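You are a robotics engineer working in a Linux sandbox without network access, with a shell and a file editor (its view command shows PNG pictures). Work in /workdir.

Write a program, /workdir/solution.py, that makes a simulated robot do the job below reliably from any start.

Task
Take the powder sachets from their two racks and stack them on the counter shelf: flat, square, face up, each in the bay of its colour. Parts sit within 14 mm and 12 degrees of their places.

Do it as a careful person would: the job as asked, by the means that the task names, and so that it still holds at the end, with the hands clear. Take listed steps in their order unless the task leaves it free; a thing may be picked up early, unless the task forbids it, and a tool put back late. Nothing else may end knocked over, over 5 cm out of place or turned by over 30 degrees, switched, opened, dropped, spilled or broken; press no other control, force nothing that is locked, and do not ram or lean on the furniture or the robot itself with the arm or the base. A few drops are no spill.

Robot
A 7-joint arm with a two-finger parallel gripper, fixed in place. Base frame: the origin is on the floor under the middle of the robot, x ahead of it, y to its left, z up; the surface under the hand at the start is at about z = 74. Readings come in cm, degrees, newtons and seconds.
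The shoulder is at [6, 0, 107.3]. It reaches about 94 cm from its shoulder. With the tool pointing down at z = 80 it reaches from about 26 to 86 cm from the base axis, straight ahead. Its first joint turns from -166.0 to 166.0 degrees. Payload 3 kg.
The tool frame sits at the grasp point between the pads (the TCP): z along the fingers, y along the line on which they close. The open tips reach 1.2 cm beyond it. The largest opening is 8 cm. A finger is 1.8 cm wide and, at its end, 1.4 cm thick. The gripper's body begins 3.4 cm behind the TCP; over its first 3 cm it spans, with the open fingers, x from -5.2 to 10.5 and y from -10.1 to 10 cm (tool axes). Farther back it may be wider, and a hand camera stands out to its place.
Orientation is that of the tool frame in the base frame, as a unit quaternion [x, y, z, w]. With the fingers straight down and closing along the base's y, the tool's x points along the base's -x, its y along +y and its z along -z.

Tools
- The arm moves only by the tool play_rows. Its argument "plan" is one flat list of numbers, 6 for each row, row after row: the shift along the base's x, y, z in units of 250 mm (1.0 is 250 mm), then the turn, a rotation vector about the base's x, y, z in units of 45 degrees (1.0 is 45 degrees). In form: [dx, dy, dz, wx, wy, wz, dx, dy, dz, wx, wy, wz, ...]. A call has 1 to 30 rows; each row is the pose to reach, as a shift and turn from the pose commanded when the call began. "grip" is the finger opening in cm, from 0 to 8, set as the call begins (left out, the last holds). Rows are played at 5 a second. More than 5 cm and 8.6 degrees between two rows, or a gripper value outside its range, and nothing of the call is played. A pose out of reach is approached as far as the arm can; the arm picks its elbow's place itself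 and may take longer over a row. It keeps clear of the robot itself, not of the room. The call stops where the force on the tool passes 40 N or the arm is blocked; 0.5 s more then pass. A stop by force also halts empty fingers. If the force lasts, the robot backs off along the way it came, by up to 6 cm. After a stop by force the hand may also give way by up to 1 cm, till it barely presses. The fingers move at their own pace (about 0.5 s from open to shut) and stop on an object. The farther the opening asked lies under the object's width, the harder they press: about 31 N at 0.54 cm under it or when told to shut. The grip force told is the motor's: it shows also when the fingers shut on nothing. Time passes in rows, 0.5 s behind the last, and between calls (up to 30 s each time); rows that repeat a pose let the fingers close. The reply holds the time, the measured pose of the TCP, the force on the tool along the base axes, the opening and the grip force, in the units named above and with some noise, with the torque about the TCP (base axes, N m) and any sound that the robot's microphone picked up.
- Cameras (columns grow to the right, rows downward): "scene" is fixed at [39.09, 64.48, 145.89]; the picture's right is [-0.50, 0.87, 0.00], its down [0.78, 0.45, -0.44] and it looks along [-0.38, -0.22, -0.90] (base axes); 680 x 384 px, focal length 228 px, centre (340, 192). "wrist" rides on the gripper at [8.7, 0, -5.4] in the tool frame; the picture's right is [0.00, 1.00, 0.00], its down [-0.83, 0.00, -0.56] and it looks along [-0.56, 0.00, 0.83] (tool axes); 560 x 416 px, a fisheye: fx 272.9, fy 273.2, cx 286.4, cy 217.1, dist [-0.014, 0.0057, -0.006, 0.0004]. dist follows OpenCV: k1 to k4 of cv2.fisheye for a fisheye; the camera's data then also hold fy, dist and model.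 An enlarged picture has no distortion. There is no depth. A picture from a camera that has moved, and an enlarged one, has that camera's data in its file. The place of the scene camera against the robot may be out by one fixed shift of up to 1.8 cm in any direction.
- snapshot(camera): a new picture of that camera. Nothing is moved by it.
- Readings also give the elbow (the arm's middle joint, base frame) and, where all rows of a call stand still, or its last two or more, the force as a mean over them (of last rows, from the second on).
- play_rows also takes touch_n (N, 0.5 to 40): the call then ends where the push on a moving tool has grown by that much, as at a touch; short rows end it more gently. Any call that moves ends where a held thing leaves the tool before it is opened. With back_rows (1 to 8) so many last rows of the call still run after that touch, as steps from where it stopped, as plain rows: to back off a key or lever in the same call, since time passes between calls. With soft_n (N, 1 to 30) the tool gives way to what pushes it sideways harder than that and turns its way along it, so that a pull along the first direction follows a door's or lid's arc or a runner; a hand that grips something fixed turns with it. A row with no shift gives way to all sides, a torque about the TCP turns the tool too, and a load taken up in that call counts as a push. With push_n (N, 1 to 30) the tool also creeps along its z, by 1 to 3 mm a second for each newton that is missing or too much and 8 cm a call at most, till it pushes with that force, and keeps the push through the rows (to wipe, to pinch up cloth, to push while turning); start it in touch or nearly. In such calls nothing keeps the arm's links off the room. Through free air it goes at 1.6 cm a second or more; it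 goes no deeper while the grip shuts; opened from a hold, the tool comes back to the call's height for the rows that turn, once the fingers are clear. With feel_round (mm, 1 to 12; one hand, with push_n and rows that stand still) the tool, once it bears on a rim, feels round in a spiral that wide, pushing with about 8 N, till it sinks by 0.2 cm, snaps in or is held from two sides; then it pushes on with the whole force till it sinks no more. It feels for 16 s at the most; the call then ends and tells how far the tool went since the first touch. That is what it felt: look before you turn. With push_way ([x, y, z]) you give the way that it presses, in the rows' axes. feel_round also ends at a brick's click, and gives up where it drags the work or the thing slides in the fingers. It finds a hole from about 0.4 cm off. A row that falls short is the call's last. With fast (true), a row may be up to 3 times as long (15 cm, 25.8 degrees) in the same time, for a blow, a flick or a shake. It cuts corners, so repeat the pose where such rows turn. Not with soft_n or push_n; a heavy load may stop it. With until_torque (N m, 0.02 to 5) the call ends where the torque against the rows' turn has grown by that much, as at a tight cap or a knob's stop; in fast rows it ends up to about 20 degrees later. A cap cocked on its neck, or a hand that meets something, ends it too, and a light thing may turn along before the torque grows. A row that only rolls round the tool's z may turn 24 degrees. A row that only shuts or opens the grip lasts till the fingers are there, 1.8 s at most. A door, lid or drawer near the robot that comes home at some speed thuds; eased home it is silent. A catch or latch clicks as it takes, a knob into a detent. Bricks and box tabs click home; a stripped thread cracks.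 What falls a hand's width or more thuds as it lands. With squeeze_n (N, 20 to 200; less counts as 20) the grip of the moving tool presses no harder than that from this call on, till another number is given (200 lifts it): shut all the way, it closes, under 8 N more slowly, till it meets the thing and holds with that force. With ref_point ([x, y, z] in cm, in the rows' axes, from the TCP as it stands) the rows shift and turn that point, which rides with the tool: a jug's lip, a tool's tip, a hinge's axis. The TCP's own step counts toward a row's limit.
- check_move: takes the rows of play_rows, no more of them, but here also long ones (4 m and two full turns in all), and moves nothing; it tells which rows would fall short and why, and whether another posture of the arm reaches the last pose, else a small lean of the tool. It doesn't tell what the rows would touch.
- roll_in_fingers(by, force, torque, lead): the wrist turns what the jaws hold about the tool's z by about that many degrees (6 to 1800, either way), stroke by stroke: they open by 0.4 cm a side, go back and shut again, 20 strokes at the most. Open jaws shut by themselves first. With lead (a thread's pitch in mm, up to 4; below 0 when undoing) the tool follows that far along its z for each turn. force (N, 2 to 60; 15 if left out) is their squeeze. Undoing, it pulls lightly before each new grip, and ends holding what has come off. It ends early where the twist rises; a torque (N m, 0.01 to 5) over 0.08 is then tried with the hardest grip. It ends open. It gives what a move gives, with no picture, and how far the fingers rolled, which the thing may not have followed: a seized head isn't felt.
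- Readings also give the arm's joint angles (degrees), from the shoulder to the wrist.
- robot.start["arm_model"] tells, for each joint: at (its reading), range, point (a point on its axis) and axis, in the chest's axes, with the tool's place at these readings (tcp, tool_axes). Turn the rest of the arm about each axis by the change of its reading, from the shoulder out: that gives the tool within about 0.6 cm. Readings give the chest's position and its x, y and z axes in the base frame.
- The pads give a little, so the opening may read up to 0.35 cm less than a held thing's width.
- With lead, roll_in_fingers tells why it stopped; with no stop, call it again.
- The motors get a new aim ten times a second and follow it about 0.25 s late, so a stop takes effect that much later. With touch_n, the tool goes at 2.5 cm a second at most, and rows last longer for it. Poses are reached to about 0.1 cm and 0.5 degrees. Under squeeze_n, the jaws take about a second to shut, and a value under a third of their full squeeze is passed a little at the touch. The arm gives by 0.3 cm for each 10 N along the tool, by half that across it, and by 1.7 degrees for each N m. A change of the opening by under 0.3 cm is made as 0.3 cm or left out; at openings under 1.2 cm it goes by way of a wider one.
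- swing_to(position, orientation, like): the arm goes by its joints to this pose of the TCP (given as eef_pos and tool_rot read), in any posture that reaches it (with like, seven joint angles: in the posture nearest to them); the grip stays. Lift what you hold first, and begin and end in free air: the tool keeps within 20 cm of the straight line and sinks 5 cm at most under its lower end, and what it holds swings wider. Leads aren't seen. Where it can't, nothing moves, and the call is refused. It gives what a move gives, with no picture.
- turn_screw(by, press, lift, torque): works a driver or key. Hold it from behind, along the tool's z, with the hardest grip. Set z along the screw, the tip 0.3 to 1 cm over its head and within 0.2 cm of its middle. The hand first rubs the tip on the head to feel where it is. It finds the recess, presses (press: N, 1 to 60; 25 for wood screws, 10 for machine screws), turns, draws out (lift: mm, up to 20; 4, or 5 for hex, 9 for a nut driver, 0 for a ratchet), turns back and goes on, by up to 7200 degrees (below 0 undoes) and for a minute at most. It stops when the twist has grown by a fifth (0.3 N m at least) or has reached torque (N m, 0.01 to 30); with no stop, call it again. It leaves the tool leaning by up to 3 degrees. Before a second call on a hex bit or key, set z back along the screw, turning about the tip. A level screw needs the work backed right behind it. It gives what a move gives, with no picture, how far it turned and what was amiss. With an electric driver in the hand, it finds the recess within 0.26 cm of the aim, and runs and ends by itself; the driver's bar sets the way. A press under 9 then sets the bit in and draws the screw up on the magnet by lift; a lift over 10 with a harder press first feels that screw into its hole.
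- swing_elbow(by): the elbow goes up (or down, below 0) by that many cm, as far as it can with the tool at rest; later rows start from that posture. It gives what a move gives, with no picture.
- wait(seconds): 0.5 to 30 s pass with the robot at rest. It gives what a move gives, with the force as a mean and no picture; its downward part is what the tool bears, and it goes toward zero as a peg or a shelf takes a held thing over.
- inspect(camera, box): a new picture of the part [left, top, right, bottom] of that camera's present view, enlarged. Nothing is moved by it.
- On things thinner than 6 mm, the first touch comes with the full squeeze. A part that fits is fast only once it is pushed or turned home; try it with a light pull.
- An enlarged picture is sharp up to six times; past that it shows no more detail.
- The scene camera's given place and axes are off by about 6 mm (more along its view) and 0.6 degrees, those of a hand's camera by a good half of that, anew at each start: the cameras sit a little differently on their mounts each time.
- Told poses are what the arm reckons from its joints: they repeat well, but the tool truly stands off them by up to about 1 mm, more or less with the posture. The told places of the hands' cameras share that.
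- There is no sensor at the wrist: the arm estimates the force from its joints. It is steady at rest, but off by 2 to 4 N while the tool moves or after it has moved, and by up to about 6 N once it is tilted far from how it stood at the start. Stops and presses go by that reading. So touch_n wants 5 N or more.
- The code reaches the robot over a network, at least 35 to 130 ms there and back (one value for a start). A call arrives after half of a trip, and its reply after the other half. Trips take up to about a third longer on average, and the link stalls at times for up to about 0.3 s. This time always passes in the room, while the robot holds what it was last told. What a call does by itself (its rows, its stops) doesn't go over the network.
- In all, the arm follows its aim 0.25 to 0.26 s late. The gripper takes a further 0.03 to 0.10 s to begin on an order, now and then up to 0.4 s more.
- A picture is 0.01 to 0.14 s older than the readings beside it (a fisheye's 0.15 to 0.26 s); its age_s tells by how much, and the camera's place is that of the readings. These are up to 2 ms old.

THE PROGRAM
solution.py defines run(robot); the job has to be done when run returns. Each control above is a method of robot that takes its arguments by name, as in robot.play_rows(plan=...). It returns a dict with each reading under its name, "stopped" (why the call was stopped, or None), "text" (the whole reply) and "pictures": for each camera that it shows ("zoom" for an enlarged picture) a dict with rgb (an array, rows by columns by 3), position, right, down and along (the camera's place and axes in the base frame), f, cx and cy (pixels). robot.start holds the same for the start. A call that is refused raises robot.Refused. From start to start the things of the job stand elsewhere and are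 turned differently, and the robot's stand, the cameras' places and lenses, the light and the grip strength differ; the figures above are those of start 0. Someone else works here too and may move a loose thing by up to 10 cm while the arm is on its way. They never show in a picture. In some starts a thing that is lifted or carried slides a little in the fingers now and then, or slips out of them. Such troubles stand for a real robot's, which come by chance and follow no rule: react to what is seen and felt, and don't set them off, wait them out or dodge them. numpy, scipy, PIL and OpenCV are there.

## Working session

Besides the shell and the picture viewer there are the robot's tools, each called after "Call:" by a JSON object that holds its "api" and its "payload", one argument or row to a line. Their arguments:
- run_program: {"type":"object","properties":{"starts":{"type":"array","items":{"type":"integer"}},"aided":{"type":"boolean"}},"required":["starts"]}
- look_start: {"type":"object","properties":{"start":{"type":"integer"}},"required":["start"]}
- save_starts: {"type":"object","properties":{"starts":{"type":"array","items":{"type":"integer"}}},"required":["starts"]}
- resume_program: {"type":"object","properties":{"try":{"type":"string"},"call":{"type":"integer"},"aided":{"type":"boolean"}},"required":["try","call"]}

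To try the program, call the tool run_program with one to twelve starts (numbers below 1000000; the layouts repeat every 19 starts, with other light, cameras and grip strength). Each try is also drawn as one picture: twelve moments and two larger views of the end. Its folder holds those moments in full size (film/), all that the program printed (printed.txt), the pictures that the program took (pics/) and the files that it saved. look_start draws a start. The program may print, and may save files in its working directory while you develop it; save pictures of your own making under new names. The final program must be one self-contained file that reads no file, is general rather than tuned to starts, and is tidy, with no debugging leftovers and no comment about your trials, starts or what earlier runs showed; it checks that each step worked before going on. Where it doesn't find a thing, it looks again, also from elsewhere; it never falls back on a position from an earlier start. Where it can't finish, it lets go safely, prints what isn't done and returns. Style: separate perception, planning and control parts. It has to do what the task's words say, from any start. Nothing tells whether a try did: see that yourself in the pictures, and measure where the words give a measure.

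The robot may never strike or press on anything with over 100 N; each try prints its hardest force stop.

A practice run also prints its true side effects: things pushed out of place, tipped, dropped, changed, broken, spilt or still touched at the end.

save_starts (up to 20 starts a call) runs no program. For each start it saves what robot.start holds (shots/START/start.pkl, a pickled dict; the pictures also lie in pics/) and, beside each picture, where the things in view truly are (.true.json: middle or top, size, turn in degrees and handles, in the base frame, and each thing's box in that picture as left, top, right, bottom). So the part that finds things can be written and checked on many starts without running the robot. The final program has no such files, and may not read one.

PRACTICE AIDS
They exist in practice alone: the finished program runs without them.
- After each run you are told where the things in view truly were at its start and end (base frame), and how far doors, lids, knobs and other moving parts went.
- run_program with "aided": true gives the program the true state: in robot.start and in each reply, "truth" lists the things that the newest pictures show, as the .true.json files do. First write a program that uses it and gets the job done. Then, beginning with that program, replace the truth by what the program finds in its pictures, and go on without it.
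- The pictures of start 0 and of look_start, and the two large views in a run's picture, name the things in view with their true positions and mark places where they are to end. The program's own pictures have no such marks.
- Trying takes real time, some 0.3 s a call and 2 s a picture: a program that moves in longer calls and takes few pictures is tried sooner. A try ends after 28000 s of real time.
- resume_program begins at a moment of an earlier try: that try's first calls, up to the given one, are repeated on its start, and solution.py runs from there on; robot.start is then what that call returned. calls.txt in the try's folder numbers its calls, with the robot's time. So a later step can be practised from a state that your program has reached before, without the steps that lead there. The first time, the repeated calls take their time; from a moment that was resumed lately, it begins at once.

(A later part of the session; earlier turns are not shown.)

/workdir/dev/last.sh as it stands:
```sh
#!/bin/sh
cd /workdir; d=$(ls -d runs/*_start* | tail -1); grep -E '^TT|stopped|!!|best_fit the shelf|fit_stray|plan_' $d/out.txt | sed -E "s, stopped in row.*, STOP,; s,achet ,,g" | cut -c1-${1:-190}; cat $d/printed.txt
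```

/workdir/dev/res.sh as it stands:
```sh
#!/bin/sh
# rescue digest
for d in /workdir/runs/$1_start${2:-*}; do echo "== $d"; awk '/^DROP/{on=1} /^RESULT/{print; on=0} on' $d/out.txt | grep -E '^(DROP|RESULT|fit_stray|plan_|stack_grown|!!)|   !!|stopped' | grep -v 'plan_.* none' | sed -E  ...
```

Call:
{"api": "resume_program", "payload": {
  "try": "046_start13",
  "call": 119,
  "aided": true
}}

```text
start 13: the program ran to its end; ended at 303 s after 58 calls; force stops 0; side effects: none; picture: runs/055_start13/film.png
truly, at the start (base frame, cm): washing powder sachet middle [5.3, 64.1, 79.3], turned 135.0 degrees; washing powder sachet middle [8.3, 66.0, 79.3], turned 135.0 degrees; washing powder sachet middle [11.2, 67.9, 79.3], turned 135.0 degrees; washing powder sachet middle [14.1, 69.8, 79.3], turned 135.0 degrees; washing powder sachet middle [17.1, 71.8, 79.3], turned 135.0 degrees; washing powder sachet middle [20.0, 73.7, 79.3], turned 135.0 degrees; washing powder sachet middle [22.9, 75.6, 79.3], turned 135.0 degrees; washing powder sachet middle [25.8, 77.5, 79.3], turned 135.0 degrees; washing powder sachet middle [28.8, 79.4, 79.3], turned 135.0 degrees; washing powder sachet middle [57.9, 19.2, 79.3], turned -45.0 degrees; washing powder sachet middle [60.5, 21.6, 79.3], turned -45.0 degrees; washing powder sachet middle [63.1, 24.0, 79.3], turned -45.0 degrees; washing powder sachet middle [65.7, 26.4, 79.3], turned -45.0 degrees; washing powder sachet middle [68.2, 28.7, 79.3], turned -45.0 degrees; washing powder sachet middle [70.8, 31.1, 79.3], turned -45.0 degrees; washing powder sachet middle [73.4, 33.5, 79.3], turned -45.0 degrees
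truly, at the end (base frame, cm): washing powder sachet middle [0.8, 61.1, 79.3], turned 35.0 degrees; washing powder sachet middle [3.8, 63.1, 79.3], turned 35.0 degrees; washing powder sachet middle [6.7, 65.0, 79.3], turned 35.0 degrees; washing powder sachet middle [9.6, 66.9, 79.3], turned 34.0 degrees; washing powder sachet middle [32.9, 54.3, 77.0], turned 135.0 degrees; washing powder sachet middle [15.4, 70.7, 79.3], turned 35.0 degrees; washing powder sachet middle [32.2, 54.4, 75.5], turned -46.0 degrees; washing powder sachet middle [21.4, 74.6, 79.3], turned 35.0 degrees; washing powder sachet middle [40.9, 45.7, 75.5], turned -45.0 degrees; washing powder sachet middle [57.9, 19.2, 79.3], turned 42.0 degrees; washing powder sachet middle [60.5, 21.6, 79.3], turned 42.0 degrees; washing powder sachet middle [63.0, 23.9, 79.3], turned 42.0 degrees; washing powder sachet middle [65.6, 26.3, 79.3], turned 42.0 degrees; washing powder sachet middle [68.2, 28.7, 79.3], turned 42.0 degrees; washing powder sachet middle [70.8, 31.0, 79.3], turned 42.0 degrees; washing powder sachet middle [49.6, 37.3, 75.5], turned -45.0 degrees
```

```bash
cd /workdir; dev/last.sh 210
```

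```text
best_fit the shelf 0.837 [40.85 46.26 45.39] [0.09 0.03 0.17]
best_fit the shelf 0.909 [40.83 46.26 45.22] [-0.02  0.   -0.17]
fit_stray 4 0.573 [16.96 70.1  92.71] [ 0.11 33.73 92.71] -88.225 75.55 down
fit_stray 4 0.46 [15.47 72.47 84.75] [ 0.74 36.46 84.75] -9.094 2.55 up
plan_pinch Hold(face=np.float64(-1.0), span=9.6, depth=1.2, offset=np.float64(-1.6375), doubt=1.0) 8.0 8.719 z [ 0.05  0.49 -0.87] [ 2.  34.  84.6]
TT raised [ 2.  34.  84.7] F [-0.5 -2.   0.8] [-0.31 11.44 75.5 ] y180 t0 [74.8, 76.2] | [-0.35 -0.44 75.5 ] y180 t0 [74.8, 76.2] | [ -0.18 -12.54  75.5 ] y180 t0 [74.8, 76.2]
TT lifted [ 2.  33.9 97.6] F [ 1.5 -0.8 -2.2] [-0.31 11.44 75.5 ] y180 t0 [74.8, 76.2] | [-0.35 -0.44 75.5 ] y180 t0 [74.8, 76.2] | [ -0.18 -12.54  75.5 ] y180 t0 [74.8, 76.2]
best_fit the shelf 0.754 [40.78 46.25 45.41] [-0.05 -0.01  0.19]
TT stood [-1.7 10.3 84. ] F [ 2.3 -1.8 -1. ] [-0.02  9.92 82.5 ] y-8 t74 [77.4, 87.6] | [-0.22 11.41 75.5 ] y180 t0 [74.8, 76.2] | [-0.31 -0.47 75.5 ] y180 t0 [74.8, 76.2] | [ -0.18 -12.56  75.5 ] y180 t0 [74.8
TT tipped [-1.6 13.4 82.5] F [ 0.8 -0.5 -1.1] [ 0.2  11.27 77.  ] y-0 t0 [76.2, 77.7] | [-0.22 11.83 75.5 ] y179 t0 [74.8, 76.2] | [-0.31 -0.47 75.5 ] y180 t0 [74.8, 76.2] | [ -0.18 -12.56  75.5 ] y180 t0 [74.8
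best_fit the shelf 0.83 [40.87 46.27 45.42] [0.09 0.02 0.01]
best_fit the shelf 0.877 [40.84 46.26 45.23] [-0.03 -0.01 -0.18]
best_fit the shelf 0.877 [40.84 46.26 45.27] [-0.   -0.    0.04]
TT {} [ -0.1  12.  101.5] F [ 0.3 -1.8 -1.3] [ 0.12 11.3  77.  ] y-0 t0 [76.2, 77.7] | [-0.3  11.87 75.5 ] y179 t0 [74.8, 76.2] | [-0.36 -0.44 75.5 ] y180 t0 [74.8, 76.2] | [ -0.2  -12.53  75.5 ] y180 t0 [74.8,
```

```bash
cd /workdir; dev/build.sh dev/x5.py; grep -n "LOW" src/40_plan.py
```

```text
11:LOWEST = 83.6                   # of the leaning tool, to keep the palm off the left divider
139:        z = max(self.level + THICK / 2 * sin + reach * cos + lift, LOWEST)
311:        low, high = self.level + LOW, max(self.level + 0.25, LIP_TOP + 0.55)
348:LOW = 0.05
```

Call:
{"api": "run_program", "payload": {
  "starts": [1,3,5,8,11,14],
  "aided": true
}}

```text
start 1: the program ran to its end; ended at 1335 s after 650 calls; force stops 0; side effects: none; picture: runs/056_start1/film.png
truly, at the start (base frame, cm): washing powder sachet middle [0.5, 47.7, 79.3], turned -45.0 degrees; washing powder sachet middle [2.9, 50.3, 79.3], turned -45.0 degrees; washing powder sachet middle [5.3, 52.8, 79.3], turned -45.0 degrees; washing powder sachet middle [7.7, 55.3, 79.3], turned -45.0 degrees; washing powder sachet middle [10.1, 57.8, 79.3], turned -45.0 degrees; washing powder sachet middle [12.6, 60.4, 79.3], turned -45.0 degrees; washing powder sachet middle [15.0, 62.9, 79.3], turned -45.0 degrees; washing powder sachet middle [17.4, 65.4, 79.3], turned -45.0 degrees; washing powder sachet middle [19.8, 67.9, 79.3], turned -45.0 degrees; washing powder sachet middle [53.3, 12.8, 79.3], turned 0.0 degrees; washing powder sachet middle [55.6, 15.4, 79.3], turned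 0.0 degrees; washing powder sachet middle [57.9, 18.0, 79.3], turned 0.0 degrees; washing powder sachet middle [60.3, 20.6, 79.3], turned 0.0 degrees; washing powder sachet middle [62.6, 23.2, 79.3], turned 0.0 degrees; washing powder sachet middle [64.9, 25.8, 79.3], turned 0.0 degrees; washing powder sachet middle [67.3, 28.4, 79.3], turned 0.0 degrees
truly, at the end (base frame, cm): washing powder sachet middle [24.2, 46.6, 78.4], turned -45.0 degrees; washing powder sachet middle [34.2, 39.5, 78.4], turned -47.0 degrees; washing powder sachet middle [5.2, 52.7, 79.3], turned -15.0 degrees; washing powder sachet middle [33.9, 39.3, 77.0], turned -46.0 degrees; washing powder sachet middle [25.3, 47.7, 77.0], turned -45.0 degrees; washing powder sachet middle [12.5, 60.3, 79.3], turned -15.0 degrees; washing powder sachet middle [29.5, 53.4, 82.3], turned 136.0 degrees; washing powder sachet middle [33.9, 39.5, 75.5], turned -47.0 degrees; washing powder sachet middle [42.1, 30.5, 78.4], turned -46.0 degrees; washing powder sachet middle [55.5, 15.3, 79.3], turned 48.0 degrees; washing powder sachet middle [34.0, 39.6, 82.7], turned -46.0 degrees; washing powder sachet middle [60.2, 20.5, 79.3], turned 48.0 degrees; washing powder sachet middle [41.2, 31.6, 77.0], turned -47.0 degrees; washing powder sachet middle [34.2, 39.6, 81.3], turned -47.0 degrees; washing powder sachet middle [34.8, 40.1, 79.8], turned -47.0 degrees; washing powder sachet middle [28.5, 18.5, 74.7], turned -21.0 degrees
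Not done: the orange sachet from slot 9 of the right rack: it fell and lies where the fingers can't get at it
Not done: the green sachet from slot 8 of the left rack: it fell and was not found again

start 3: the program ran to its end; ended at 641 s after 348 calls; force stops 0; side effects: none; picture: runs/056_start3/film.png
truly, at the start (base frame, cm): washing powder sachet middle [4.7, 50.7, 79.3], turned 135.0 degrees; washing powder sachet middle [6.4, 53.7, 79.3], turned 135.0 degrees; washing powder sachet middle [8.2, 56.7, 79.3], turned 135.0 degrees; washing powder sachet middle [9.9, 59.8, 79.3], turned 135.0 degrees; washing powder sachet middle [11.7, 62.8, 79.3], turned 135.0 degrees; washing powder sachet middle [13.4, 65.9, 79.3], turned 135.0 degrees; washing powder sachet middle [15.1, 68.9, 79.3], turned 135.0 degrees; washing powder sachet middle [16.9, 71.9, 79.3], turned 135.0 degrees; washing powder sachet middle [18.6, 75.0, 79.3], turned 135.0 degrees; washing powder sachet middle [48.8, 3.2, 79.3], turned 135.0 degrees; washing powder sachet middle [51.1, 5.8, 79.3], turned 135.0 degrees; washing powder sachet middle [53.4, 8.4, 79.3], turned 135.0 degrees; washing powder sachet middle [55.7, 11.0, 79.3], turned 135.0 degrees; washing powder sachet middle [58.1, 13.6, 79.3], turned 135.0 degrees; washing powder sachet middle [60.4, 16.2, 79.3], turned 135.0 degrees; washing powder sachet middle [62.7, 18.8, 79.3], turned 135.0 degrees
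truly, at the end (base frame, cm): washing powder sachet middle [25.6, 47.6, 78.4], turned -48.0 degrees; washing powder sachet middle [6.4, 53.6, 79.3], turned 2.0 degrees; washing powder sachet middle [8.1, 56.7, 79.3], turned -1.0 degrees; washing powder sachet middle [23.9, 23.8, 74.7], turned 151.0 degrees; washing powder sachet middle [26.0, 47.7, 77.0], turned -44.0 degrees; washing powder sachet middle [13.4, 65.8, 79.3], turned 2.0 degrees; washing powder sachet middle [16.8, 71.8, 79.3], turned 2.0 degrees; washing powder sachet middle [34.1, 38.9, 75.5], turned -45.0 degrees; washing powder sachet middle [49.1, 3.5, 79.3], turned 54.0 degrees; washing powder sachet middle [51.5, 6.0, 79.3], turned 54.0 degrees; washing powder sachet middle [54.0, 8.5, 79.3], turned 54.0 degrees; washing powder sachet middle [56.5, 11.1, 79.3], turned 54.0 degrees; washing powder sachet middle [58.8, 13.5, 79.3], turned -135.0 degrees; washing powder sachet middle [61.3, 16.1, 79.3], turned 54.0 degrees; washing powder sachet middle [42.7, 30.6, 75.5], turned -45.0 degrees; washing powder sachet middle [66.1, 21.1, 79.3], turned 54.0 degrees
Not done: the orange sachet from slot 9 of the right rack: it fell and lies where the fingers can't get at it
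Not done: the purple sachet from slot 4 of the left rack: it fell and lies where the fingers can't get at it
Not done: the green sachet from slot 5 of the right rack: the fingers missed it

start 5: the program ran to its end; ended at 890 s after 478 calls; force stops 0; side effects: none; picture: runs/056_start5/film.png
truly, at the start (base frame, cm): washing powder sachet middle [20.2, 61.3, 79.3], turned 0.0 degrees; washing powder sachet middle [22.5, 63.9, 79.3], turned 0.0 degrees; washing powder sachet middle [24.9, 66.5, 79.3], turned 0.0 degrees; washing powder sachet middle [27.3, 69.0, 79.3], turned 0.0 degrees; washing powder sachet middle [29.7, 71.6, 79.3], turned 0.0 degrees; washing powder sachet middle [32.1, 74.1, 79.3], turned 0.0 degrees; washing powder sachet middle [34.5, 76.7, 79.3], turned 0.0 degrees; washing powder sachet middle [36.9, 79.3, 79.3], turned 0.0 degrees; washing powder sachet middle [39.3, 81.8, 79.3], turned 0.0 degrees; washing powder sachet middle [58.9, 13.1, 79.3], turned 0.0 degrees; washing powder sachet middle [61.2, 15.7, 79.3], turned 0.0 degrees; washing powder sachet middle [63.6, 18.3, 79.3], turned 0.0 degrees; washing powder sachet middle [65.9, 20.9, 79.3], turned 0.0 degrees; washing powder sachet middle [68.2, 23.5, 79.3], turned 0.0 degrees; washing powder sachet middle [70.6, 26.1, 79.3], turned 0.0 degrees; washing powder sachet middle [72.9, 28.7, 79.3], turned 0.0 degrees
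truly, at the end (base frame, cm): washing powder sachet middle [39.9, 54.3, 78.4], turned -45.0 degrees; washing powder sachet middle [37.7, 75.4, 79.3], turned 162.0 degrees; washing powder sachet middle [56.9, 37.3, 82.7], turned -45.0 degrees; washing powder sachet middle [48.5, 45.8, 77.0], turned -45.0 degrees; washing powder sachet middle [40.0, 54.5, 77.0], turned -45.0 degrees; washing powder sachet middle [56.8, 37.4, 81.3], turned -45.0 degrees; washing powder sachet middle [56.7, 37.2, 79.8], turned -45.0 degrees; washing powder sachet middle [48.4, 46.2, 75.5], turned -45.0 degrees; washing powder sachet middle [56.9, 37.4, 78.4], turned -45.0 degrees; washing powder sachet middle [61.3, 15.6, 79.3], turned 131.0 degrees; washing powder sachet middle [63.6, 18.3, 79.3], turned 131.0 degrees; washing powder sachet middle [65.9, 20.9, 79.3], turned 131.0 degrees; washing powder sachet middle [57.1, 37.7, 77.0], turned -45.0 degrees; washing powder sachet middle [70.6, 26.1, 79.3], turned 131.0 degrees; washing powder sachet middle [57.0, 38.1, 75.5], turned -45.0 degrees; washing powder sachet middle [75.2, 31.4, 79.3], turned 131.0 degrees
Not done: the orange sachet from slot 9 of the right rack: it fell and was not found again
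Not done: the purple sachet from slot 2 of the left rack: it fell and was not found again

start 8: the program ran to its end; ended at 1459 s after 739 calls; force stops 0; side effects: none; picture: runs/056_start8/film.png
truly, at the start (base frame, cm): washing powder sachet middle [4.6, 53.6, 79.3], turned 0.0 degrees; washing powder sachet middle [7.3, 55.9, 79.3], turned 0.0 degrees; washing powder sachet middle [9.9, 58.2, 79.3], turned 0.0 degrees; washing powder sachet middle [12.6, 60.4, 79.3], turned 0.0 degrees; washing powder sachet middle [15.3, 62.7, 79.3], turned 0.0 degrees; washing powder sachet middle [17.9, 65.0, 79.3], turned 0.0 degrees; washing powder sachet middle [20.6, 67.3, 79.3], turned 0.0 degrees; washing powder sachet middle [23.2, 69.5, 79.3], turned 0.0 degrees; washing powder sachet middle [25.9, 71.8, 79.3], turned 0.0 degrees; washing powder sachet middle [54.1, 2.5, 79.3], turned 0.0 degrees; washing powder sachet middle [56.4, 5.2, 79.3], turned 0.0 degrees; washing powder sachet middle [58.6, 7.9, 79.3], turned 0.0 degrees; washing powder sachet middle [60.8, 10.6, 79.3], turned 0.0 degrees; washing powder sachet middle [63.0, 13.4, 79.3], turned 0.0 degrees; washing powder sachet middle [65.3, 16.1, 79.3], turned 0.0 degrees; washing powder sachet middle [67.5, 18.8, 79.3], turned 0.0 degrees
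truly, at the end (base frame, cm): washing powder sachet middle [32.7, 47.3, 78.4], turned -45.0 degrees; washing powder sachet middle [27.9, 25.7, 74.7], turned 155.0 degrees; washing powder sachet middle [10.0, 58.2, 79.3], turned -106.0 degrees; washing powder sachet middle [41.2, 38.7, 77.0], turned -45.0 degrees; washing powder sachet middle [32.8, 47.4, 77.0], turned -45.0 degrees; washing powder sachet middle [17.9, 65.0, 79.3], turned -106.0 degrees; washing powder sachet middle [23.3, 69.6, 79.3], turned -107.0 degrees; washing powder sachet middle [41.3, 39.1, 75.5], turned -45.0 degrees; washing powder sachet middle [57.2, 6.8, 84.3], turned 59.0 degrees; washing powder sachet middle [33.0, 47.5, 82.8], turned -45.0 degrees; washing powder sachet middle [58.7, 7.9, 79.3], turned 58.0 degrees; washing powder sachet middle [32.8, 47.3, 81.3], turned -45.0 degrees; washing powder sachet middle [50.2, 30.5, 77.0], turned -45.0 degrees; washing powder sachet middle [65.6, 15.8, 79.3], turned 58.0 degrees; washing powder sachet middle [49.7, 30.7, 75.5], turned -45.0 degrees; washing powder sachet middle [70.1, 21.2, 79.3], turned 58.0 degrees
Not done: the purple sachet from slot 2 of the left rack: it fell and lies where the fingers can't get at it
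Not done: the green sachet from slot 1 of the right rack: it fell and was not found again

start 11: the program ran to its end; ended at 1668 s after 817 calls; force stops 0; side effects: none; picture: runs/056_start11/film.png
truly, at the start (base frame, cm): washing powder sachet middle [25.4, 47.2, 79.3], turned -45.0 degrees; washing powder sachet middle [28.2, 49.3, 79.3], turned -45.0 degrees; washing powder sachet middle [31.0, 51.4, 79.3], turned -45.0 degrees; washing powder sachet middle [33.9, 53.4, 79.3], turned -45.0 degrees; washing powder sachet middle [36.7, 55.5, 79.3], turned -45.0 degrees; washing powder sachet middle [39.5, 57.6, 79.3], turned -45.0 degrees; washing powder sachet middle [42.3, 59.6, 79.3], turned -45.0 degrees; washing powder sachet middle [45.2, 61.7, 79.3], turned -45.0 degrees; washing powder sachet middle [48.0, 63.7, 79.3], turned -45.0 degrees; washing powder sachet middle [71.0, -7.3, 79.3], turned -45.0 degrees; washing powder sachet middle [73.0, -4.4, 79.3], turned -45.0 degrees; washing powder sachet middle [74.9, -1.4, 79.3], turned -45.0 degrees; washing powder sachet middle [76.8, 1.5, 79.3], turned -45.0 degrees; washing powder sachet middle [78.7, 4.4, 79.3], turned -45.0 degrees; washing powder sachet middle [80.6, 7.3, 79.3], turned -45.0 degrees; washing powder sachet middle [82.5, 10.3, 79.3], turned -45.0 degrees
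truly, at the end (base frame, cm): washing powder sachet middle [47.9, 32.0, 78.4], turned -43.0 degrees; washing powder sachet middle [55.7, 25.0, 78.4], turned -43.0 degrees; washing powder sachet middle [30.8, 51.2, 79.3], turned 23.0 degrees; washing powder sachet middle [56.4, 23.8, 76.9], turned 137.0 degrees; washing powder sachet middle [47.4, 31.6, 77.0], turned -43.0 degrees; washing powder sachet middle [68.6, 20.9, 82.3], turned 139.0 degrees; washing powder sachet middle [47.4, 31.8, 75.5], turned -43.0 degrees; washing powder sachet middle [64.0, 14.3, 79.9], turned -42.0 degrees; washing powder sachet middle [55.2, 24.5, 75.5], turned -43.0 degrees; washing powder sachet middle [64.3, 14.3, 78.4], turned -41.0 degrees; washing powder sachet middle [47.1, 32.8, 82.8], turned -48.0 degrees; washing powder sachet middle [56.3, 23.5, 82.7], turned -43.0 degrees; washing powder sachet middle [47.4, 31.7, 81.3], turned -43.0 degrees; washing powder sachet middle [64.8, 15.0, 77.0], turned -41.0 degrees; washing powder sachet middle [55.4, 24.7, 81.3], turned -43.0 degrees; washing powder sachet middle [56.4, 23.5, 79.8], turned -44.0 degrees
Not done: the green sachet from slot 6 of the left rack: it fell and was not found again

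start 14: the program ran to its end; ended at 2227 s after 1053 calls; force stops 0; side effects: none; picture: runs/056_start14/film.png
truly, at the start (base frame, cm): washing powder sachet middle [11.2, 54.0, 79.3], turned 0.0 degrees; washing powder sachet middle [14.0, 56.1, 79.3], turned 0.0 degrees; washing powder sachet middle [16.7, 58.3, 79.3], turned 0.0 degrees; washing powder sachet middle [19.4, 60.5, 79.3], turned 0.0 degrees; washing powder sachet middle [22.2, 62.7, 79.3], turned 0.0 degrees; washing powder sachet middle [24.9, 64.8, 79.3], turned 0.0 degrees; washing powder sachet middle [27.7, 67.0, 79.3], turned 0.0 degrees; washing powder sachet middle [30.4, 69.2, 79.3], turned 0.0 degrees; washing powder sachet middle [33.2, 71.4, 79.3], turned 0.0 degrees; washing powder sachet middle [57.2, 5.4, 79.3], turned -45.0 degrees; washing powder sachet middle [60.1, 7.2, 79.3], turned -45.0 degrees; washing powder sachet middle [63.1, 9.1, 79.3], turned -45.0 degrees; washing powder sachet middle [66.1, 11.0, 79.3], turned -45.0 degrees; washing powder sachet middle [69.0, 12.9, 79.3], turned -45.0 degrees; washing powder sachet middle [72.0, 14.7, 79.3], turned -45.0 degrees; washing powder sachet middle [74.9, 16.6, 79.3], turned -45.0 degrees
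truly, at the end (base frame, cm): washing powder sachet middle [36.6, 43.6, 78.4], turned -45.0 degrees; washing powder sachet middle [45.1, 35.4, 78.4], turned -43.0 degrees; washing powder sachet middle [16.2, 57.9, 79.3], turned 37.0 degrees; washing powder sachet middle [36.6, 43.6, 77.0], turned -45.0 degrees; washing powder sachet middle [24.4, 64.3, 79.3], turned 37.0 degrees; washing powder sachet middle [36.3, 43.6, 75.5], turned -44.0 degrees; washing powder sachet middle [30.0, 68.8, 79.3], turned 37.0 degrees; washing powder sachet middle [44.0, 35.9, 75.5], turned -45.0 degrees; washing powder sachet middle [57.0, 24.2, 79.6], turned -114.0 degrees; washing powder sachet middle [37.0, 44.3, 82.7], turned -42.0 degrees; washing powder sachet middle [45.4, 35.2, 82.7], turned -44.0 degrees; washing powder sachet middle [36.9, 44.8, 81.3], turned -46.0 degrees; washing powder sachet middle [52.7, 27.7, 77.0], turned -44.0 degrees; washing powder sachet middle [45.5, 35.7, 81.3], turned -44.0 degrees; washing powder sachet middle [44.2, 35.6, 79.8], turned -44.0 degrees; washing powder sachet middle [37.3, 44.3, 79.8], turned -45.0 degrees
Not done: the green sachet from slot 1 of the right rack: it fell and could not be taken up again
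```

```bash
cd /workdir; dev/res.sh 056 "*" 125 | awk '/^DROP/{buf=$0; next} /^RESULT ok/{n=split(buf,a,"\n"); print a[1], "-> ok", n; buf=""; next} /^RESULT/{print buf; print; buf=""; next} /^==/{print; next} {buf=buf "\n" $0}' | cut -c1-150
```

```text
== /workdir/runs/056_start1
DROP orange [1, 1, 1] 8/10 [ 2.5 12.1 94.3] yaw 0 call 105 -> ok 6
DROP orange [3, 1, 1] 11/17 [ 2.4 -12. 94.2] yaw 0 call 176
stack_grown False
 fit 0.1 [-18.5 -10.8 74.6] 25.2 3.0 up
 fit 0.4 [-18.5 -10.8 74.5] 25.1 3.2 up
!! SETBACK it fell and lies where the fingers can't get at it
RESULT FAIL it fell and lies where the fingers can't get at it
DROP purple [3, 3, 1] 8/22 [ 2.5 -23.6 94.3] yaw -11 call 262 -> ok 9
DROP purple [3, 5, 1] 10/11 [ 2.4 -1.9 94.3] yaw 0 call 366 -> ok 6
DROP green [3, 6, 3] 9/15 [ 2.5 7.7 94.3] yaw -1 call 456
stack_grown False
 fit 0.1 [-2.2 12.2 79.9 ] -4.7 2.3 down
 fit 0.3 [-2.0 12.5 79.5] -5.4 2.2 down
plan_scoop ((1.0), span=15.5, depth=2.0, offset=(-0.5), doubt=1.5) 1.0 20.0 [-7.7 13.1 81.6] [-3. 12. 81.4]
!! SETBACK it did not come up
stack_grown False
 fit 0.2 [ 0.9 12.1 79.6] -0.4 2.2 down
plan_scoop ((1.0), span=15.5, depth=2.0, offset=(-0.1), doubt=1.5) 1.0 20.0 [-4.7 12.2 81.6] [-3. 12. 81.4]
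!! SETBACK it did not come up
stack_grown False
 fit 0.2 [ 0.8 12.1 79.6] 0.1 2.0 down
plan_scoop ((1.0), span=15.5, depth=2.0, offset=(-0.1), doubt=1.5) 1.0 20.0 [-4.8 12.1 81.6] [-3. 12. 81.4]
!! SETBACK it did not come up
stack_grown False
 fit 0.2 [ 0.9 12.0 79.7] 0.3 0.9 down
plan_scoop ((1.0), span=15.5, depth=2.0, offset=(-0.0), doubt=1.5) 1.0 20.0 [-4.8 12. 81.6] [-3. 12. 81.4]
!! SETBACK it did not come up
stack_grown False
 fit 0.0 [ 4.2 -14.1 85.2] 83.9 62.5 up
 fit 0.0 [ 4.6 10.2 88.7] 89.5 86.6 down
 fit 0.0 [ 6.6 49.7 83.7] 48.6 88.0 up
 fit 0.0 [ 26.1 -48.2 81.7] -20.0 79.2 down
 fit 0.0 [ 27.2 -14.1 83.2] -37.1 78.8 down
!! SETBACK it fell and was not found again
RESULT FAIL it fell and was not found again
== /workdir/runs/056_start11
DROP orange [3, 1, 1] 11/12 [ 2.5 10.2 94.3] yaw 0 call 165 -> ok 6
DROP purple [6, 1, 1] 6/11 [ 2.5 15.3 94.2] yaw -17 call 255 -> ok 19
DROP purple [6, 4, 1] 7/9 [ 2.5 -5.2 94.3] yaw 0 call 441 -> ok 2
DROP green [6, 6, 1] 4/7 [ 2.5 -15.7 94.4] yaw -20 call 479 -> ok 6
DROP green [6, 6, 4] 12/14 [ 2.5 -9.5 94.3] yaw 0 call 569
stack_grown False
 fit 0.1 [ -0.2 -11.8 81.2] -8.9 1.6 down
plan_scoop ((-1.0), span=15.5, depth=2.0, offset=(0.1), doubt=1.5) -1.0 20.0 [ -5.8 -10.9 83. ] [ -3. -12. 82.9]
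!! SETBACK it did not come up
stack_grown False
 fit 0.0 [ -7.5 -12.8 81.7] 13.3 51.4 up
 fit 0.0 [ -8.1 -10.0 88.0] -20.1 82.9 up
 fit 0.0 [ 2.9 -10.4 89.1] -78.7 85.6 down
 fit 0.0 [ -7.4 -12.5 81.7] 15.3 53.6 up
 fit 0.0 [ 6.0 -9.3 87.7] -9.0 83.5 up
 fit 0.0 [ -3.5 -12.5 82.3] 4.8 24.0 up
plan_pinch ((-1.0), span=15.5, depth=2.0, offset=(0.0), doubt=1.0) 8.0 7.5 z [-0.1 -0.0 -0.9] [ 0.8 -12.2 84. ]
 #677 stopped in row 14: the force on the tool changed by as much as was ask
!! SETBACK the fingers met something on their way to it
stack_grown False
 fit 0.0 [ -3.2 -12.0 81.9] 8.5 17.2 up
plan_pinch ((-1.0), span=15.5, depth=1.2, offset=(0.8), doubt=1.0) 7.0 9.6 z [-0.1 -0.0 -0.9] [ 1.8 -12.2 83.5]
 #700 stopped in row 11: the force on the tool changed by as much as was ask
!! SETBACK the fingers met something on their way to it
stack_grown False
 fit 0.0 [ -3.0 -12.5 81. ] 4.5 8.7 up
plan_scoop ((1.0), span=15.5, depth=2.0, offset=(-0.5), doubt=1.5) -1.0 20.0 [ -8.7 -13. 83. ] [ -3. -12. 82.9]
!! SETBACK it did not come up
stack_grown False
 fit 0.0 [ -1.4 -47.6 82.8] 60.8 74.4 down
 fit 0.0 [10.7 -5.6 91.5] 7.2 79.2 down
 fit 0.0 [ 5.3 -11.8 88.3] 7.7 77.6 up
 fit 0.0 [ 3.6 -11.3 89.0] -64.0 82.4 down
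 fit 0.0 [ 43.5 -12.3 78.7] 15.8 29.1 down
 fit 0.0 [ 6.1 -8.8 87.6] -1.3 86.8 up
!! SETBACK it fell and was not found again
RESULT FAIL it fell and was not found again
== /workdir/runs/056_start14
DROP orange [1, 1, 1] 1/9 [ 2.5 31.6 94.2] yaw 84 call 102 -> ok 7
DROP orange [2, 1, 1] 2/11 [-1.8 34.2 94.3] yaw 83 call 166 -> ok 8
DROP orange [4, 1, 1] 20/24 [ 2.5 -3.2 94.3] yaw 0 call 261 -> ok 6
DROP purple [6, 3, 1] 9/22 [ 2.5 -23.8 94.3] yaw 20 call 381 -> ok 6
DROP green [6, 6, 2] 12/22 [ 2.5 -20. 94.3] yaw 31 call 502
stack_grown False
 fit 0.0 [ 0.7 -53.7 81.6] -77.4 52.5 up
 fit 0.0 [11.7 -9.9 90.5] -31.6 75.3 up
 fit 0.0 [40.8 -1.1 81.8] -39.1 54.1 down
 fit 0.0 [ 2.3 -20.9 79.7] 2.5 81.6 down
plan_pinch ((1.0), span=9.6, depth=1.2, offset=(0.0), doubt=1.0) 2.5 5.0 z [-0. 0.1 -0.9] [ 2.4 -21.5 83.3]
stack_grown False
 fit 0.0 [ 0.1 -17.4 82.7] -0.1 87.4 up
plan_pinch ((-1.0), span=9.6, depth=2.0, offset=(0.0), doubt=1.0) 4.0 3.7 z [ 0.0 0.0 -1. ] [ -0. -17.6 85.5]
!! SETBACK it did not come up
stack_grown False
 fit 0.0 [ -0.3 -11.2 77.8] 1.1 3.6 up
 fit 0.1 [-8.6 -5.3 93.3] -0.3 88.9 up
 fit 0.1 [ 0.0 -17.0 83.1] 2.1 89.3 up
plan_pinch ((-1.0), span=9.6, depth=1.2, offset=(0.0), doubt=1.0) 4.0 4.2 z [ 0.0 0.0 -1. ] [ -0.2 -17.1 86.7]
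!! SETBACK it did not come up
stack_grown False
 fit 0.0 [ -0.4 -11.2 77.7] -0.2 0.7 up
 fit 0.1 [-5.8 -4.6 93.2] 23.0 89.7 up
 fit 0.1 [ 0.1 -17.1 82.7] 1.4 88.7 down
plan_pinch ((1.0), span=9.6, depth=2.0, offset=(-1.6), doubt=1.0) 4.0 4.5 z [ 0. -0.0 -1. ] [ -1.5 -17.1 85.5]
!! SETBACK it did not come up
stack_grown False
 fit 0.0 [ -0.2 -11.1 77.7 ] 0.7 0.2 up
 fit 0.1 [-6.8 -6.0 93.1] 9.2 87.5 up
 fit 0.1 [ 0.0 -16.9 82.8 ] 1.1 88.2 down
plan_pinch ((1.0), span=9.6, depth=1.2, offset=(1.6), doubt=1.0) 4.0 5.1 z [-0.0 -0.0 -1. ] [ 1.7 -16.8 86.4]
!! SETBACK it did not come up
stack_grown False
 fit 0.0 [ -0.1 -11.1 77.7] 0.8 1.0 up
 fit 0.1 [-6.1 -5.5 93.3] 9.0 87.0 up
 fit 0.1 [ -0. -17.1 82.8] 1.2 89.6 down
plan_pinch ((1.0), span=9.6, depth=2.0, offset=(-3.2), doubt=1.0) 4.0 5.3 z [-0. -0.0 -1. ] [ -3.3 -17.2 85.6]
!! SETBACK it did not come up
stack_grown False
 fit 0.0 [ -0.4 -11.2 77.7] -0.6 0.6 up
 fit 0.1 [-5.6 -4.6 93.2 ] 15.7 89.7 down
 fit 0.1 [ -0.0 -17.0 83.1] 1.2 89.6 down
plan_pinch ((1.0), span=9.6, depth=1.2, offset=(-1.6), doubt=1.0) 4.0 5.1 z [ 0.0 -0. -1. ] [ -2. -17.1 86.6]
!! SETBACK it did not come up
stack_grown False
 fit 0.0 [ -0.2 -11.1 77.8] 0.6 2.0 up
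 fit 0.1 [-4.4 -6.5 92.1] -14.6 88.5 up
 fit 0.1 [ -0.0 -17.0 83.2] 1.2 89.5 up
plan_pinch ((-1.0), span=9.6, depth=2.0, offset=(-3.2), doubt=1.0) 4.0 5.4 z [ 0.0 0.0 -1. ] [ 3. -17. 86.3]
!! SETBACK it did not come up
stack_grown False
 fit 0.0 [ -0.2 -11.1 77.7] 1.0 1.2 up
 fit 0.1 [-6.5 -5.2 93.3] 20.1 86.3 up
 fit 0.1 [ 0.0 -17.0 82.8] 1.4 89.5 up
plan_pinch ((-1.0), span=9.6, depth=2.0, offset=(-4.9), doubt=1.0) 4.0 6.2 z [ 0.0 0.0 -1. ] [ 4.9 -16.9 85.8]
!! SETBACK it did not come up
stack_grown False
 fit 0.0 [ -0.1 -11.1 77.7] 3.1 1.2 up
 fit 0.1 [-5.3 -4.1 93.3] 18.6 88.0 down
 fit 0.1 [ 0.0 -17.0 82.9] 0.7 89.2 down
plan_pinch ((1.0), span=9.6, depth=2.0, offset=(-4.9), doubt=1.0) 4.0 6.2 z [ 0.0 -0.0 -1. ] [ -5. -17.1 85.5]
!! SETBACK it did not come up
stack_grown False
 fit 0.0 [ -0.3 -11.1 77.9] 0.7 5.1 up
 fit 0.1 [-6.9 -6.0 93.0] 14.2 88.7 up
 fit 0.1 [ 0.0 -17.0 83.0] 1.9 88.6 up
plan_pinch ((-1.0), span=9.6, depth=2.0, offset=(0.0), doubt=1.0) 6.3 5.1 z [ 0.0 -0.1 -0.9] [ -0.1 -16.2 85.8]
!! SETBACK it did not come up
stack_grown False
!! SETBACK it fell and could not be taken up again
RESULT FAIL it fell and could not be taken up again
== /workdir/runs/056_start3
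DROP orange [3, 1, 1] 4/15 [ 2.5 -28. 94.2] yaw -72 call 140
stack_grown False
 fit 0.0 [ 13.1 -21.4 81.1] 6.4 52.4 down
 !! REFUSED swing_to it found no way there; nothing moved
 fit 0.0 [-0.6 63.7 82.9] 0.1 89.4 down
 fit 0.3 [ 3.2 -22.0 77.0] 1.5 36.2 up
plan_pinch ((-1.0), span=9.6, depth=1.2, offset=(6.5), doubt=1.0) 8.0 11.5 z [-0.0 -0.2 -0.9] [ 13.3 -20.2 80.2]
plan_push [ -6.9 -22.3 77.4] [ -1.9 -22.2 77.4]
stack_grown False
 fit 0.3 [ 7.7 -22.4 76.0] 2.4 27.2 up
plan_pinch ((-1.0), span=9.6, depth=1.2, offset=(6.5), doubt=1.0) 7.0 11.4 z [ 0.0 -0.0 -1. ] [ 14.2 -20.2 77.1]
 #209 stopped in row 17: the force on the tool changed by as much as was ask
!! SETBACK the fingers met something on their way to it
stack_grown False
 fit 0.2 [ 7.6 -22.3 75.5] 2.2 20.4 up
!! SETBACK it fell and lies where the fingers can't get at it
RESULT FAIL it fell and lies where the fingers can't get at it
DROP purple [3, 1, 1] 6/10 [ 2.5 12. 94.3] yaw -1 call 250
stack_grown False
 fit 0.2 [-17.8 -4. 74.5] 16.6 2.5 down
 fit 0.2 [-17.8 -4.1 74.3] 16.1 1.8 down
!! SETBACK it fell and lies where the fingers can't get at it
RESULT FAIL it fell and lies where the fingers can't get at it

RESULT FAIL the fingers missed it
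== /workdir/runs/056_start5
DROP orange [3, 1, 1] 0/14 [ 11.4 -29.9 94.3] yaw -87 call 162
stack_grown False
 fit 0.0 [ 1.2 54.2 76.4] -13.4 20.9 up
 fit 0.0 [34.4 27.9 79.7] -75.8 58.2 up
 fit 0.0 [13.3 9.4 90.2 ] -2.1 55.9 up
 fit 0.0 [27.9 6.0 83.2] 24.4 70.9 up
!! SETBACK it fell and was not found again
RESULT FAIL it fell and was not found again
DROP purple [3, 2, 1] 4/14 [ 2.5 26.7 94.3] yaw -87 call 256
stack_grown False
 fit 0.0 [28.2 -5.4 78.8] -87.5 31.8 down
 fit 0.0 [-12.8 56.6 83.3] 68.4 79.5 down
 fit 0.0 [ -8.6 -61.1 81. ] 23.5 55.7 down
 fit 0.0 [26.5 -0.8 76.1] 79.5 14.7 up
!! SETBACK it fell and was not found again
RESULT FAIL it fell and was not found again
DROP green [3, 2, 3] 13/14 [ 2.5 -13.9 94.3] yaw 0 call 370 -> ok 6
== /workdir/runs/056_start8
DROP orange [4, 1, 1] 7/22 [ 2.6 -24.4 94.2] yaw 10 call 162 -> ok 43
DROP purple [6, 2, 1] 10/13 [ 2.5 7.4 94.2] yaw 0 call 581
stack_grown False
 fit 0.2 [-18.5 -0.5 74.5] 20.3 1.5 down
 fit 0.3 [-18.7 -0.3 74.4] 20.1 0.7 down
!! SETBACK it fell and lies where the fingers can't get at it
RESULT FAIL it fell and lies where the fingers can't get at it
DROP green [6, 2, 2] 1/20 [-11.9 -34.4 94.3] yaw -85 call 651
stack_grown False
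 fit 0.0 [ -1.5 -56.9 83.4] -31.9 88.8 down
 fit 0.0 [10.4 -6.6 89.8] 2.8 75.5 down
 fit 0.0 [ 30.8 -25.5 80.8] -20.3 58.8 up
 fit 0.0 [ 29.3 -21.0 76.5] -87.4 10.3 down
 fit 0.0 [-13.4 -28.8 91.7] 3.0 75.3 up
 fit 0.0 [-20.7 -58.0 82.9] -52.9 63.9 down
!! SETBACK it fell and was not found again
RESULT FAIL it fell and was not found again
```

```bash
cd /workdir; ls runs/056_start3/film | head -20; cat dev/lib.py; cat dev/mont.py; cat dev/z6.py | cut -c1-220
```

```text
00_0s.png
01_27s.png
02_54s.png
03_84s.png
04_108s.png
05_138s.png
06_183s.png
07_230s.png
08_294s.png
09_383s.png
10_521s.png
11_641s.png
import glob,pickle,sys,time,json
exec(''.join(open(f).read() for f in sorted(glob.glob('/workdir/src/*.py'))))
np.set_printoptions(precision=2,suppress=True,linewidth=200)
def survey(s,run='006'):
    L=pickle.load(open(f'/workdir/runs/{run}_start{s}/log.pkl','rb'))
    return dict(L)
def true_racks(s):
    t=json.load(open(f'/workdir/shots/{s%19}/pics/000_scene.true.json'))['things']
    c=np.array([x['centre'] for x in t]); out=[]
    for g in (c[:9],c[9:]):
        k=np.arange(len(g))-4; A=np.polyfit(k,g[:,:2],1)
        out.append(np.array([A[1,0],A[1,1],np.degrees(np.arctan2(A[0,1],A[0,0]))]))
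    return out
def draw(view,things,sc=2):
    im=cv2.resize((255*(view.rgb[:,:,::-1]/255)**.75).astype(np.uint8),None,fx=sc,fy=sc,interpolation=cv2.INTER_CUBIC)
    for t in things:
        p=Frame.on_table(t.pose).to_base(t.edges()[0]); p=p[view.sees(p,things)]
        for u in view.project(p): cv2.circle(im,tuple(np.rint((u+.5)*sc-.5).astype(int)),1,(255,255,0),-1)
    return im
def mont(ims,cols,out='/tmp/a.png',sc=1):
    h=max(i.shape[0] for i in ims); w=max(i.shape[1] for i in ims)
    rows=(len(ims)+cols-1)//cols
    M=np.zeros((rows*h,cols*w,3),np.uint8)
    for k,i in enumerate(ims):
        if i.ndim==2: i=np.dstack([i]*3)
        M[k//cols*h:k//cols*h+i.shape[0],k%cols*w:k%cols*w+i.shape[1]]=i
    cv2.imwrite(out,cv2.resize(M,None,fx=sc,fy=sc,interpolation=cv2.INTER_AREA) if sc!=1 else M)
def mkview(D,n,mount=np.zeros(6),gap=8):
    st=D['start']; f=lambda p:Frame(np.array(p['position'],float),np.array([p['right'],p['down'],p['along']],float).T)
    c0=f(st['pictures']['wrist']); T0=Frame(np.array(st['eef_pos']),Rotation.from_quat(st['tool_rot']).as_matrix())
    c=f(D[n]['pictures']['wrist'])
    tool=Frame(c.to_base(c0.to_local(T0.origin)),c.axes@c0.axes.T@T0.axes)
    return View(D[n]['pictures']['wrist'],tool,hand_solids(gap),mount)

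def scatter(x,y,cols,size=400,rad=2):
    im=np.full((size,size,3),255,np.uint8); x=np.asarray(x);y=np.asarray(y)
    x0,x1,y0,y1=x.min(),x.max(),y.min(),y.max()
    f=lambda a,b:(int(35+(a-x0)/(x1-x0)*(size-45)),int(size-20-(b-y0)/(y1-y0)*(size-30)))
    for t in np.linspace(0,1,5):
        a=x0+t*(x1-x0); b=y0+t*(y1-y0)
        cv2.putText(im,f'{a:.2f}',(f(a,y0)[0]-15,size-4),0,.35,(0,0,0),1); cv2.putText(im,f'{b:.2f}',(0,f(x0,b)[1]+4),0,.35,(0,0,0),1)
    for a,b,c,r in zip(x,y,cols,np.broadcast_to(rad,x.shape)): cv2.circle(im,f(a,b),int(r),c,-1)
    return im
BGR=[(0,140,255),(200,0,160),(0,170,0),(90,90,90)]

def load(run):
    f=open(glob.glob(f'/workdir/runs/{run}*/log.pkl')[0] if '/' not in run else run,'rb'); D={}
    while True:
        try: r=pickle.load(f)
        except EOFError: break
        D[r['n']]=r
    return D
def pic(r,cam=None):
    p=r['pictures'][cam or list(r['pictures'])[0]]; return dict(p,rgb=cv2.imdecode(p['rgb'],1))
def rview(r):
    s=r['state']; v=View(pic(r),Frame(np.array(s['eef_pos']),Rotation.from_quat(s['tool_rot']).as_matrix()),hand_solids(s['finger_gap']),r['mount'])
    sh=r['shelf'] and Shelf(**r['shelf'])
    racks=[Rack(x['pose'],1-2*i,[y and Sachet(*y) for y in x['slots']]) for i,x in enumerate(r['racks'])]
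    return v,sh,racks
def bgr(r,g=.75): return (255*(pic(r)['rgb'][:,:,::-1]/255)**g).astype(np.uint8)

def true_rack(r,rack):
    F=Frame.on_table(rack.pose); P=[];K=[]
    for t in r['truth']:
        c=F.to_local(t['centre'])
        if 'rack' in t['name'] and np.hypot(*c[:2])<3: return np.array([*t['centre'][:2],rack.pose[2]+wrap(2*(t['yaw']+90-rack.pose[2]))/2])
        if 'powder' in t['name'] and abs(c[2]-79.3)<.15 and abs(c[1])<3 and abs(c[0])<16 and t['tilt']>80: P.append(t['centre'][:2]);K.append(round(c[0]/3.5))
    if len(K)<3: return None
    A=np.polyfit(K,np.array(P),1); return np.array([A[1,0],A[1,1],np.degrees(np.arctan2(A[0,1],A[0,0]))])
import sys,cv2,numpy as np
out=sys.argv[1]; cols=int(sys.argv[2]); sc=float(sys.argv[3]); fs=sys.argv[4:]
ims=[]
for f in fs:
    im=cv2.imread(f); im=cv2.resize(im,None,fx=sc,fy=sc,interpolation=cv2.INTER_CUBIC if sc>1 else cv2.INTER_AREA)
    cv2.putText(im,f.split('/')[-1],(4,14),0,0.5,(0,255,255),1); ims.append(im)
h=max(i.shape[0] for i in ims); w=max(i.shape[1] for i in ims)
rows=(len(ims)+cols-1)//cols
M=np.zeros((rows*h,cols*w,3),np.uint8)
for k,i in enumerate(ims): M[k//cols*h:k//cols*h+i.shape[0],k%cols*w:k%cols*w+i.shape[1]]=i
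cv2.imwrite(out,M)
def truth_near(job, near):
    o = job.arm.robot.r.snapshot(camera='wrist'); job.arm.robot.n += 1; F = Frame.on_table(job.shelf.pose)
    c = [(np.linalg.norm(F.to_local(t['centre']) - near), t) for t in o['truth'] if 'powder' in t['name'] and np.linalg.norm(F.to_local(t['centre']) - near) < 6.5 and not 88 < t['tilt'] < 92]
    if not c: return None
    t = min(c, key=lambda x: x[0])[1]
    return np.array(t['centre']), t['yaw'], min(t['tilt'], 180 - t['tilt'])
def experiment(job):
    arm = job.arm; job.let_go(); near = np.array(NEAR); F = Frame.on_table(job.shelf.pose)
    for lean, margin, cut in VARIANTS:
        arm.swing(downward(F.to_base((near[0] + 3, near[1], 103)), job.shelf.pose[2]))
        c, yaw, tilt = truth_near(job, near); near = F.to_local(c); yaw = job.shelf.pose[2] + wrap(2 * (yaw + 90 - job.shelf.pose[2])) / 2
        LOG('TT start', near, yaw - job.shelf.pose[2], tilt, lean)
        if tilt > 8: return
        u = heading(yaw); R = turn(UP, yaw) @ turn((0, 1, 0), -lean); axes = R @ downward(UP, 90 * SIDE).axes
        def pad(p, depth): return Frame(p + 4 * R[:, 0] + (TIP - depth) * R[:, 2], axes)
        def edge(a): return c + u * (HINGE + cut * a / 30) - u * (7.75 + HINGE) * np.cos(np.radians(a)) + UP * (7.75 + HINGE) * np.sin(np.radians(a))
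        first = pad(edge(0) - 1.2 * u, margin); arm.swing(at_height(first, SWING)); arm.move(first, step=.5, touch_n=8, grip=8); a0 = 0
        for a1 in (0, 5, 10, 20, 30):
            ok = arm.move(*[pad(edge(a), margin) for a in np.linspace(a0, a1, 3)], step=0.5); a0 = a1
            r = truth_near(job, near + (0, 0, 6 * np.sin(np.radians(a1))))
            if not r: LOG('TT unseen'); continue
            t = np.radians(r[2]); seam = r[0] + 7.75 * (-np.cos(t) * u + np.sin(t) * UP)
            LOG('TT', a1, ok, (r[0] - c) @ turn(UP, yaw), r[2], 'seam', arm.tool.to_local(seam))
            if r[2] < 4 and a1 > 5: break
        arm.move(*[pad(edge(a), margin) for a in np.linspace(a1, 0, 4)], first, step=.7); arm.rise(HOVER, step=1.5)
```

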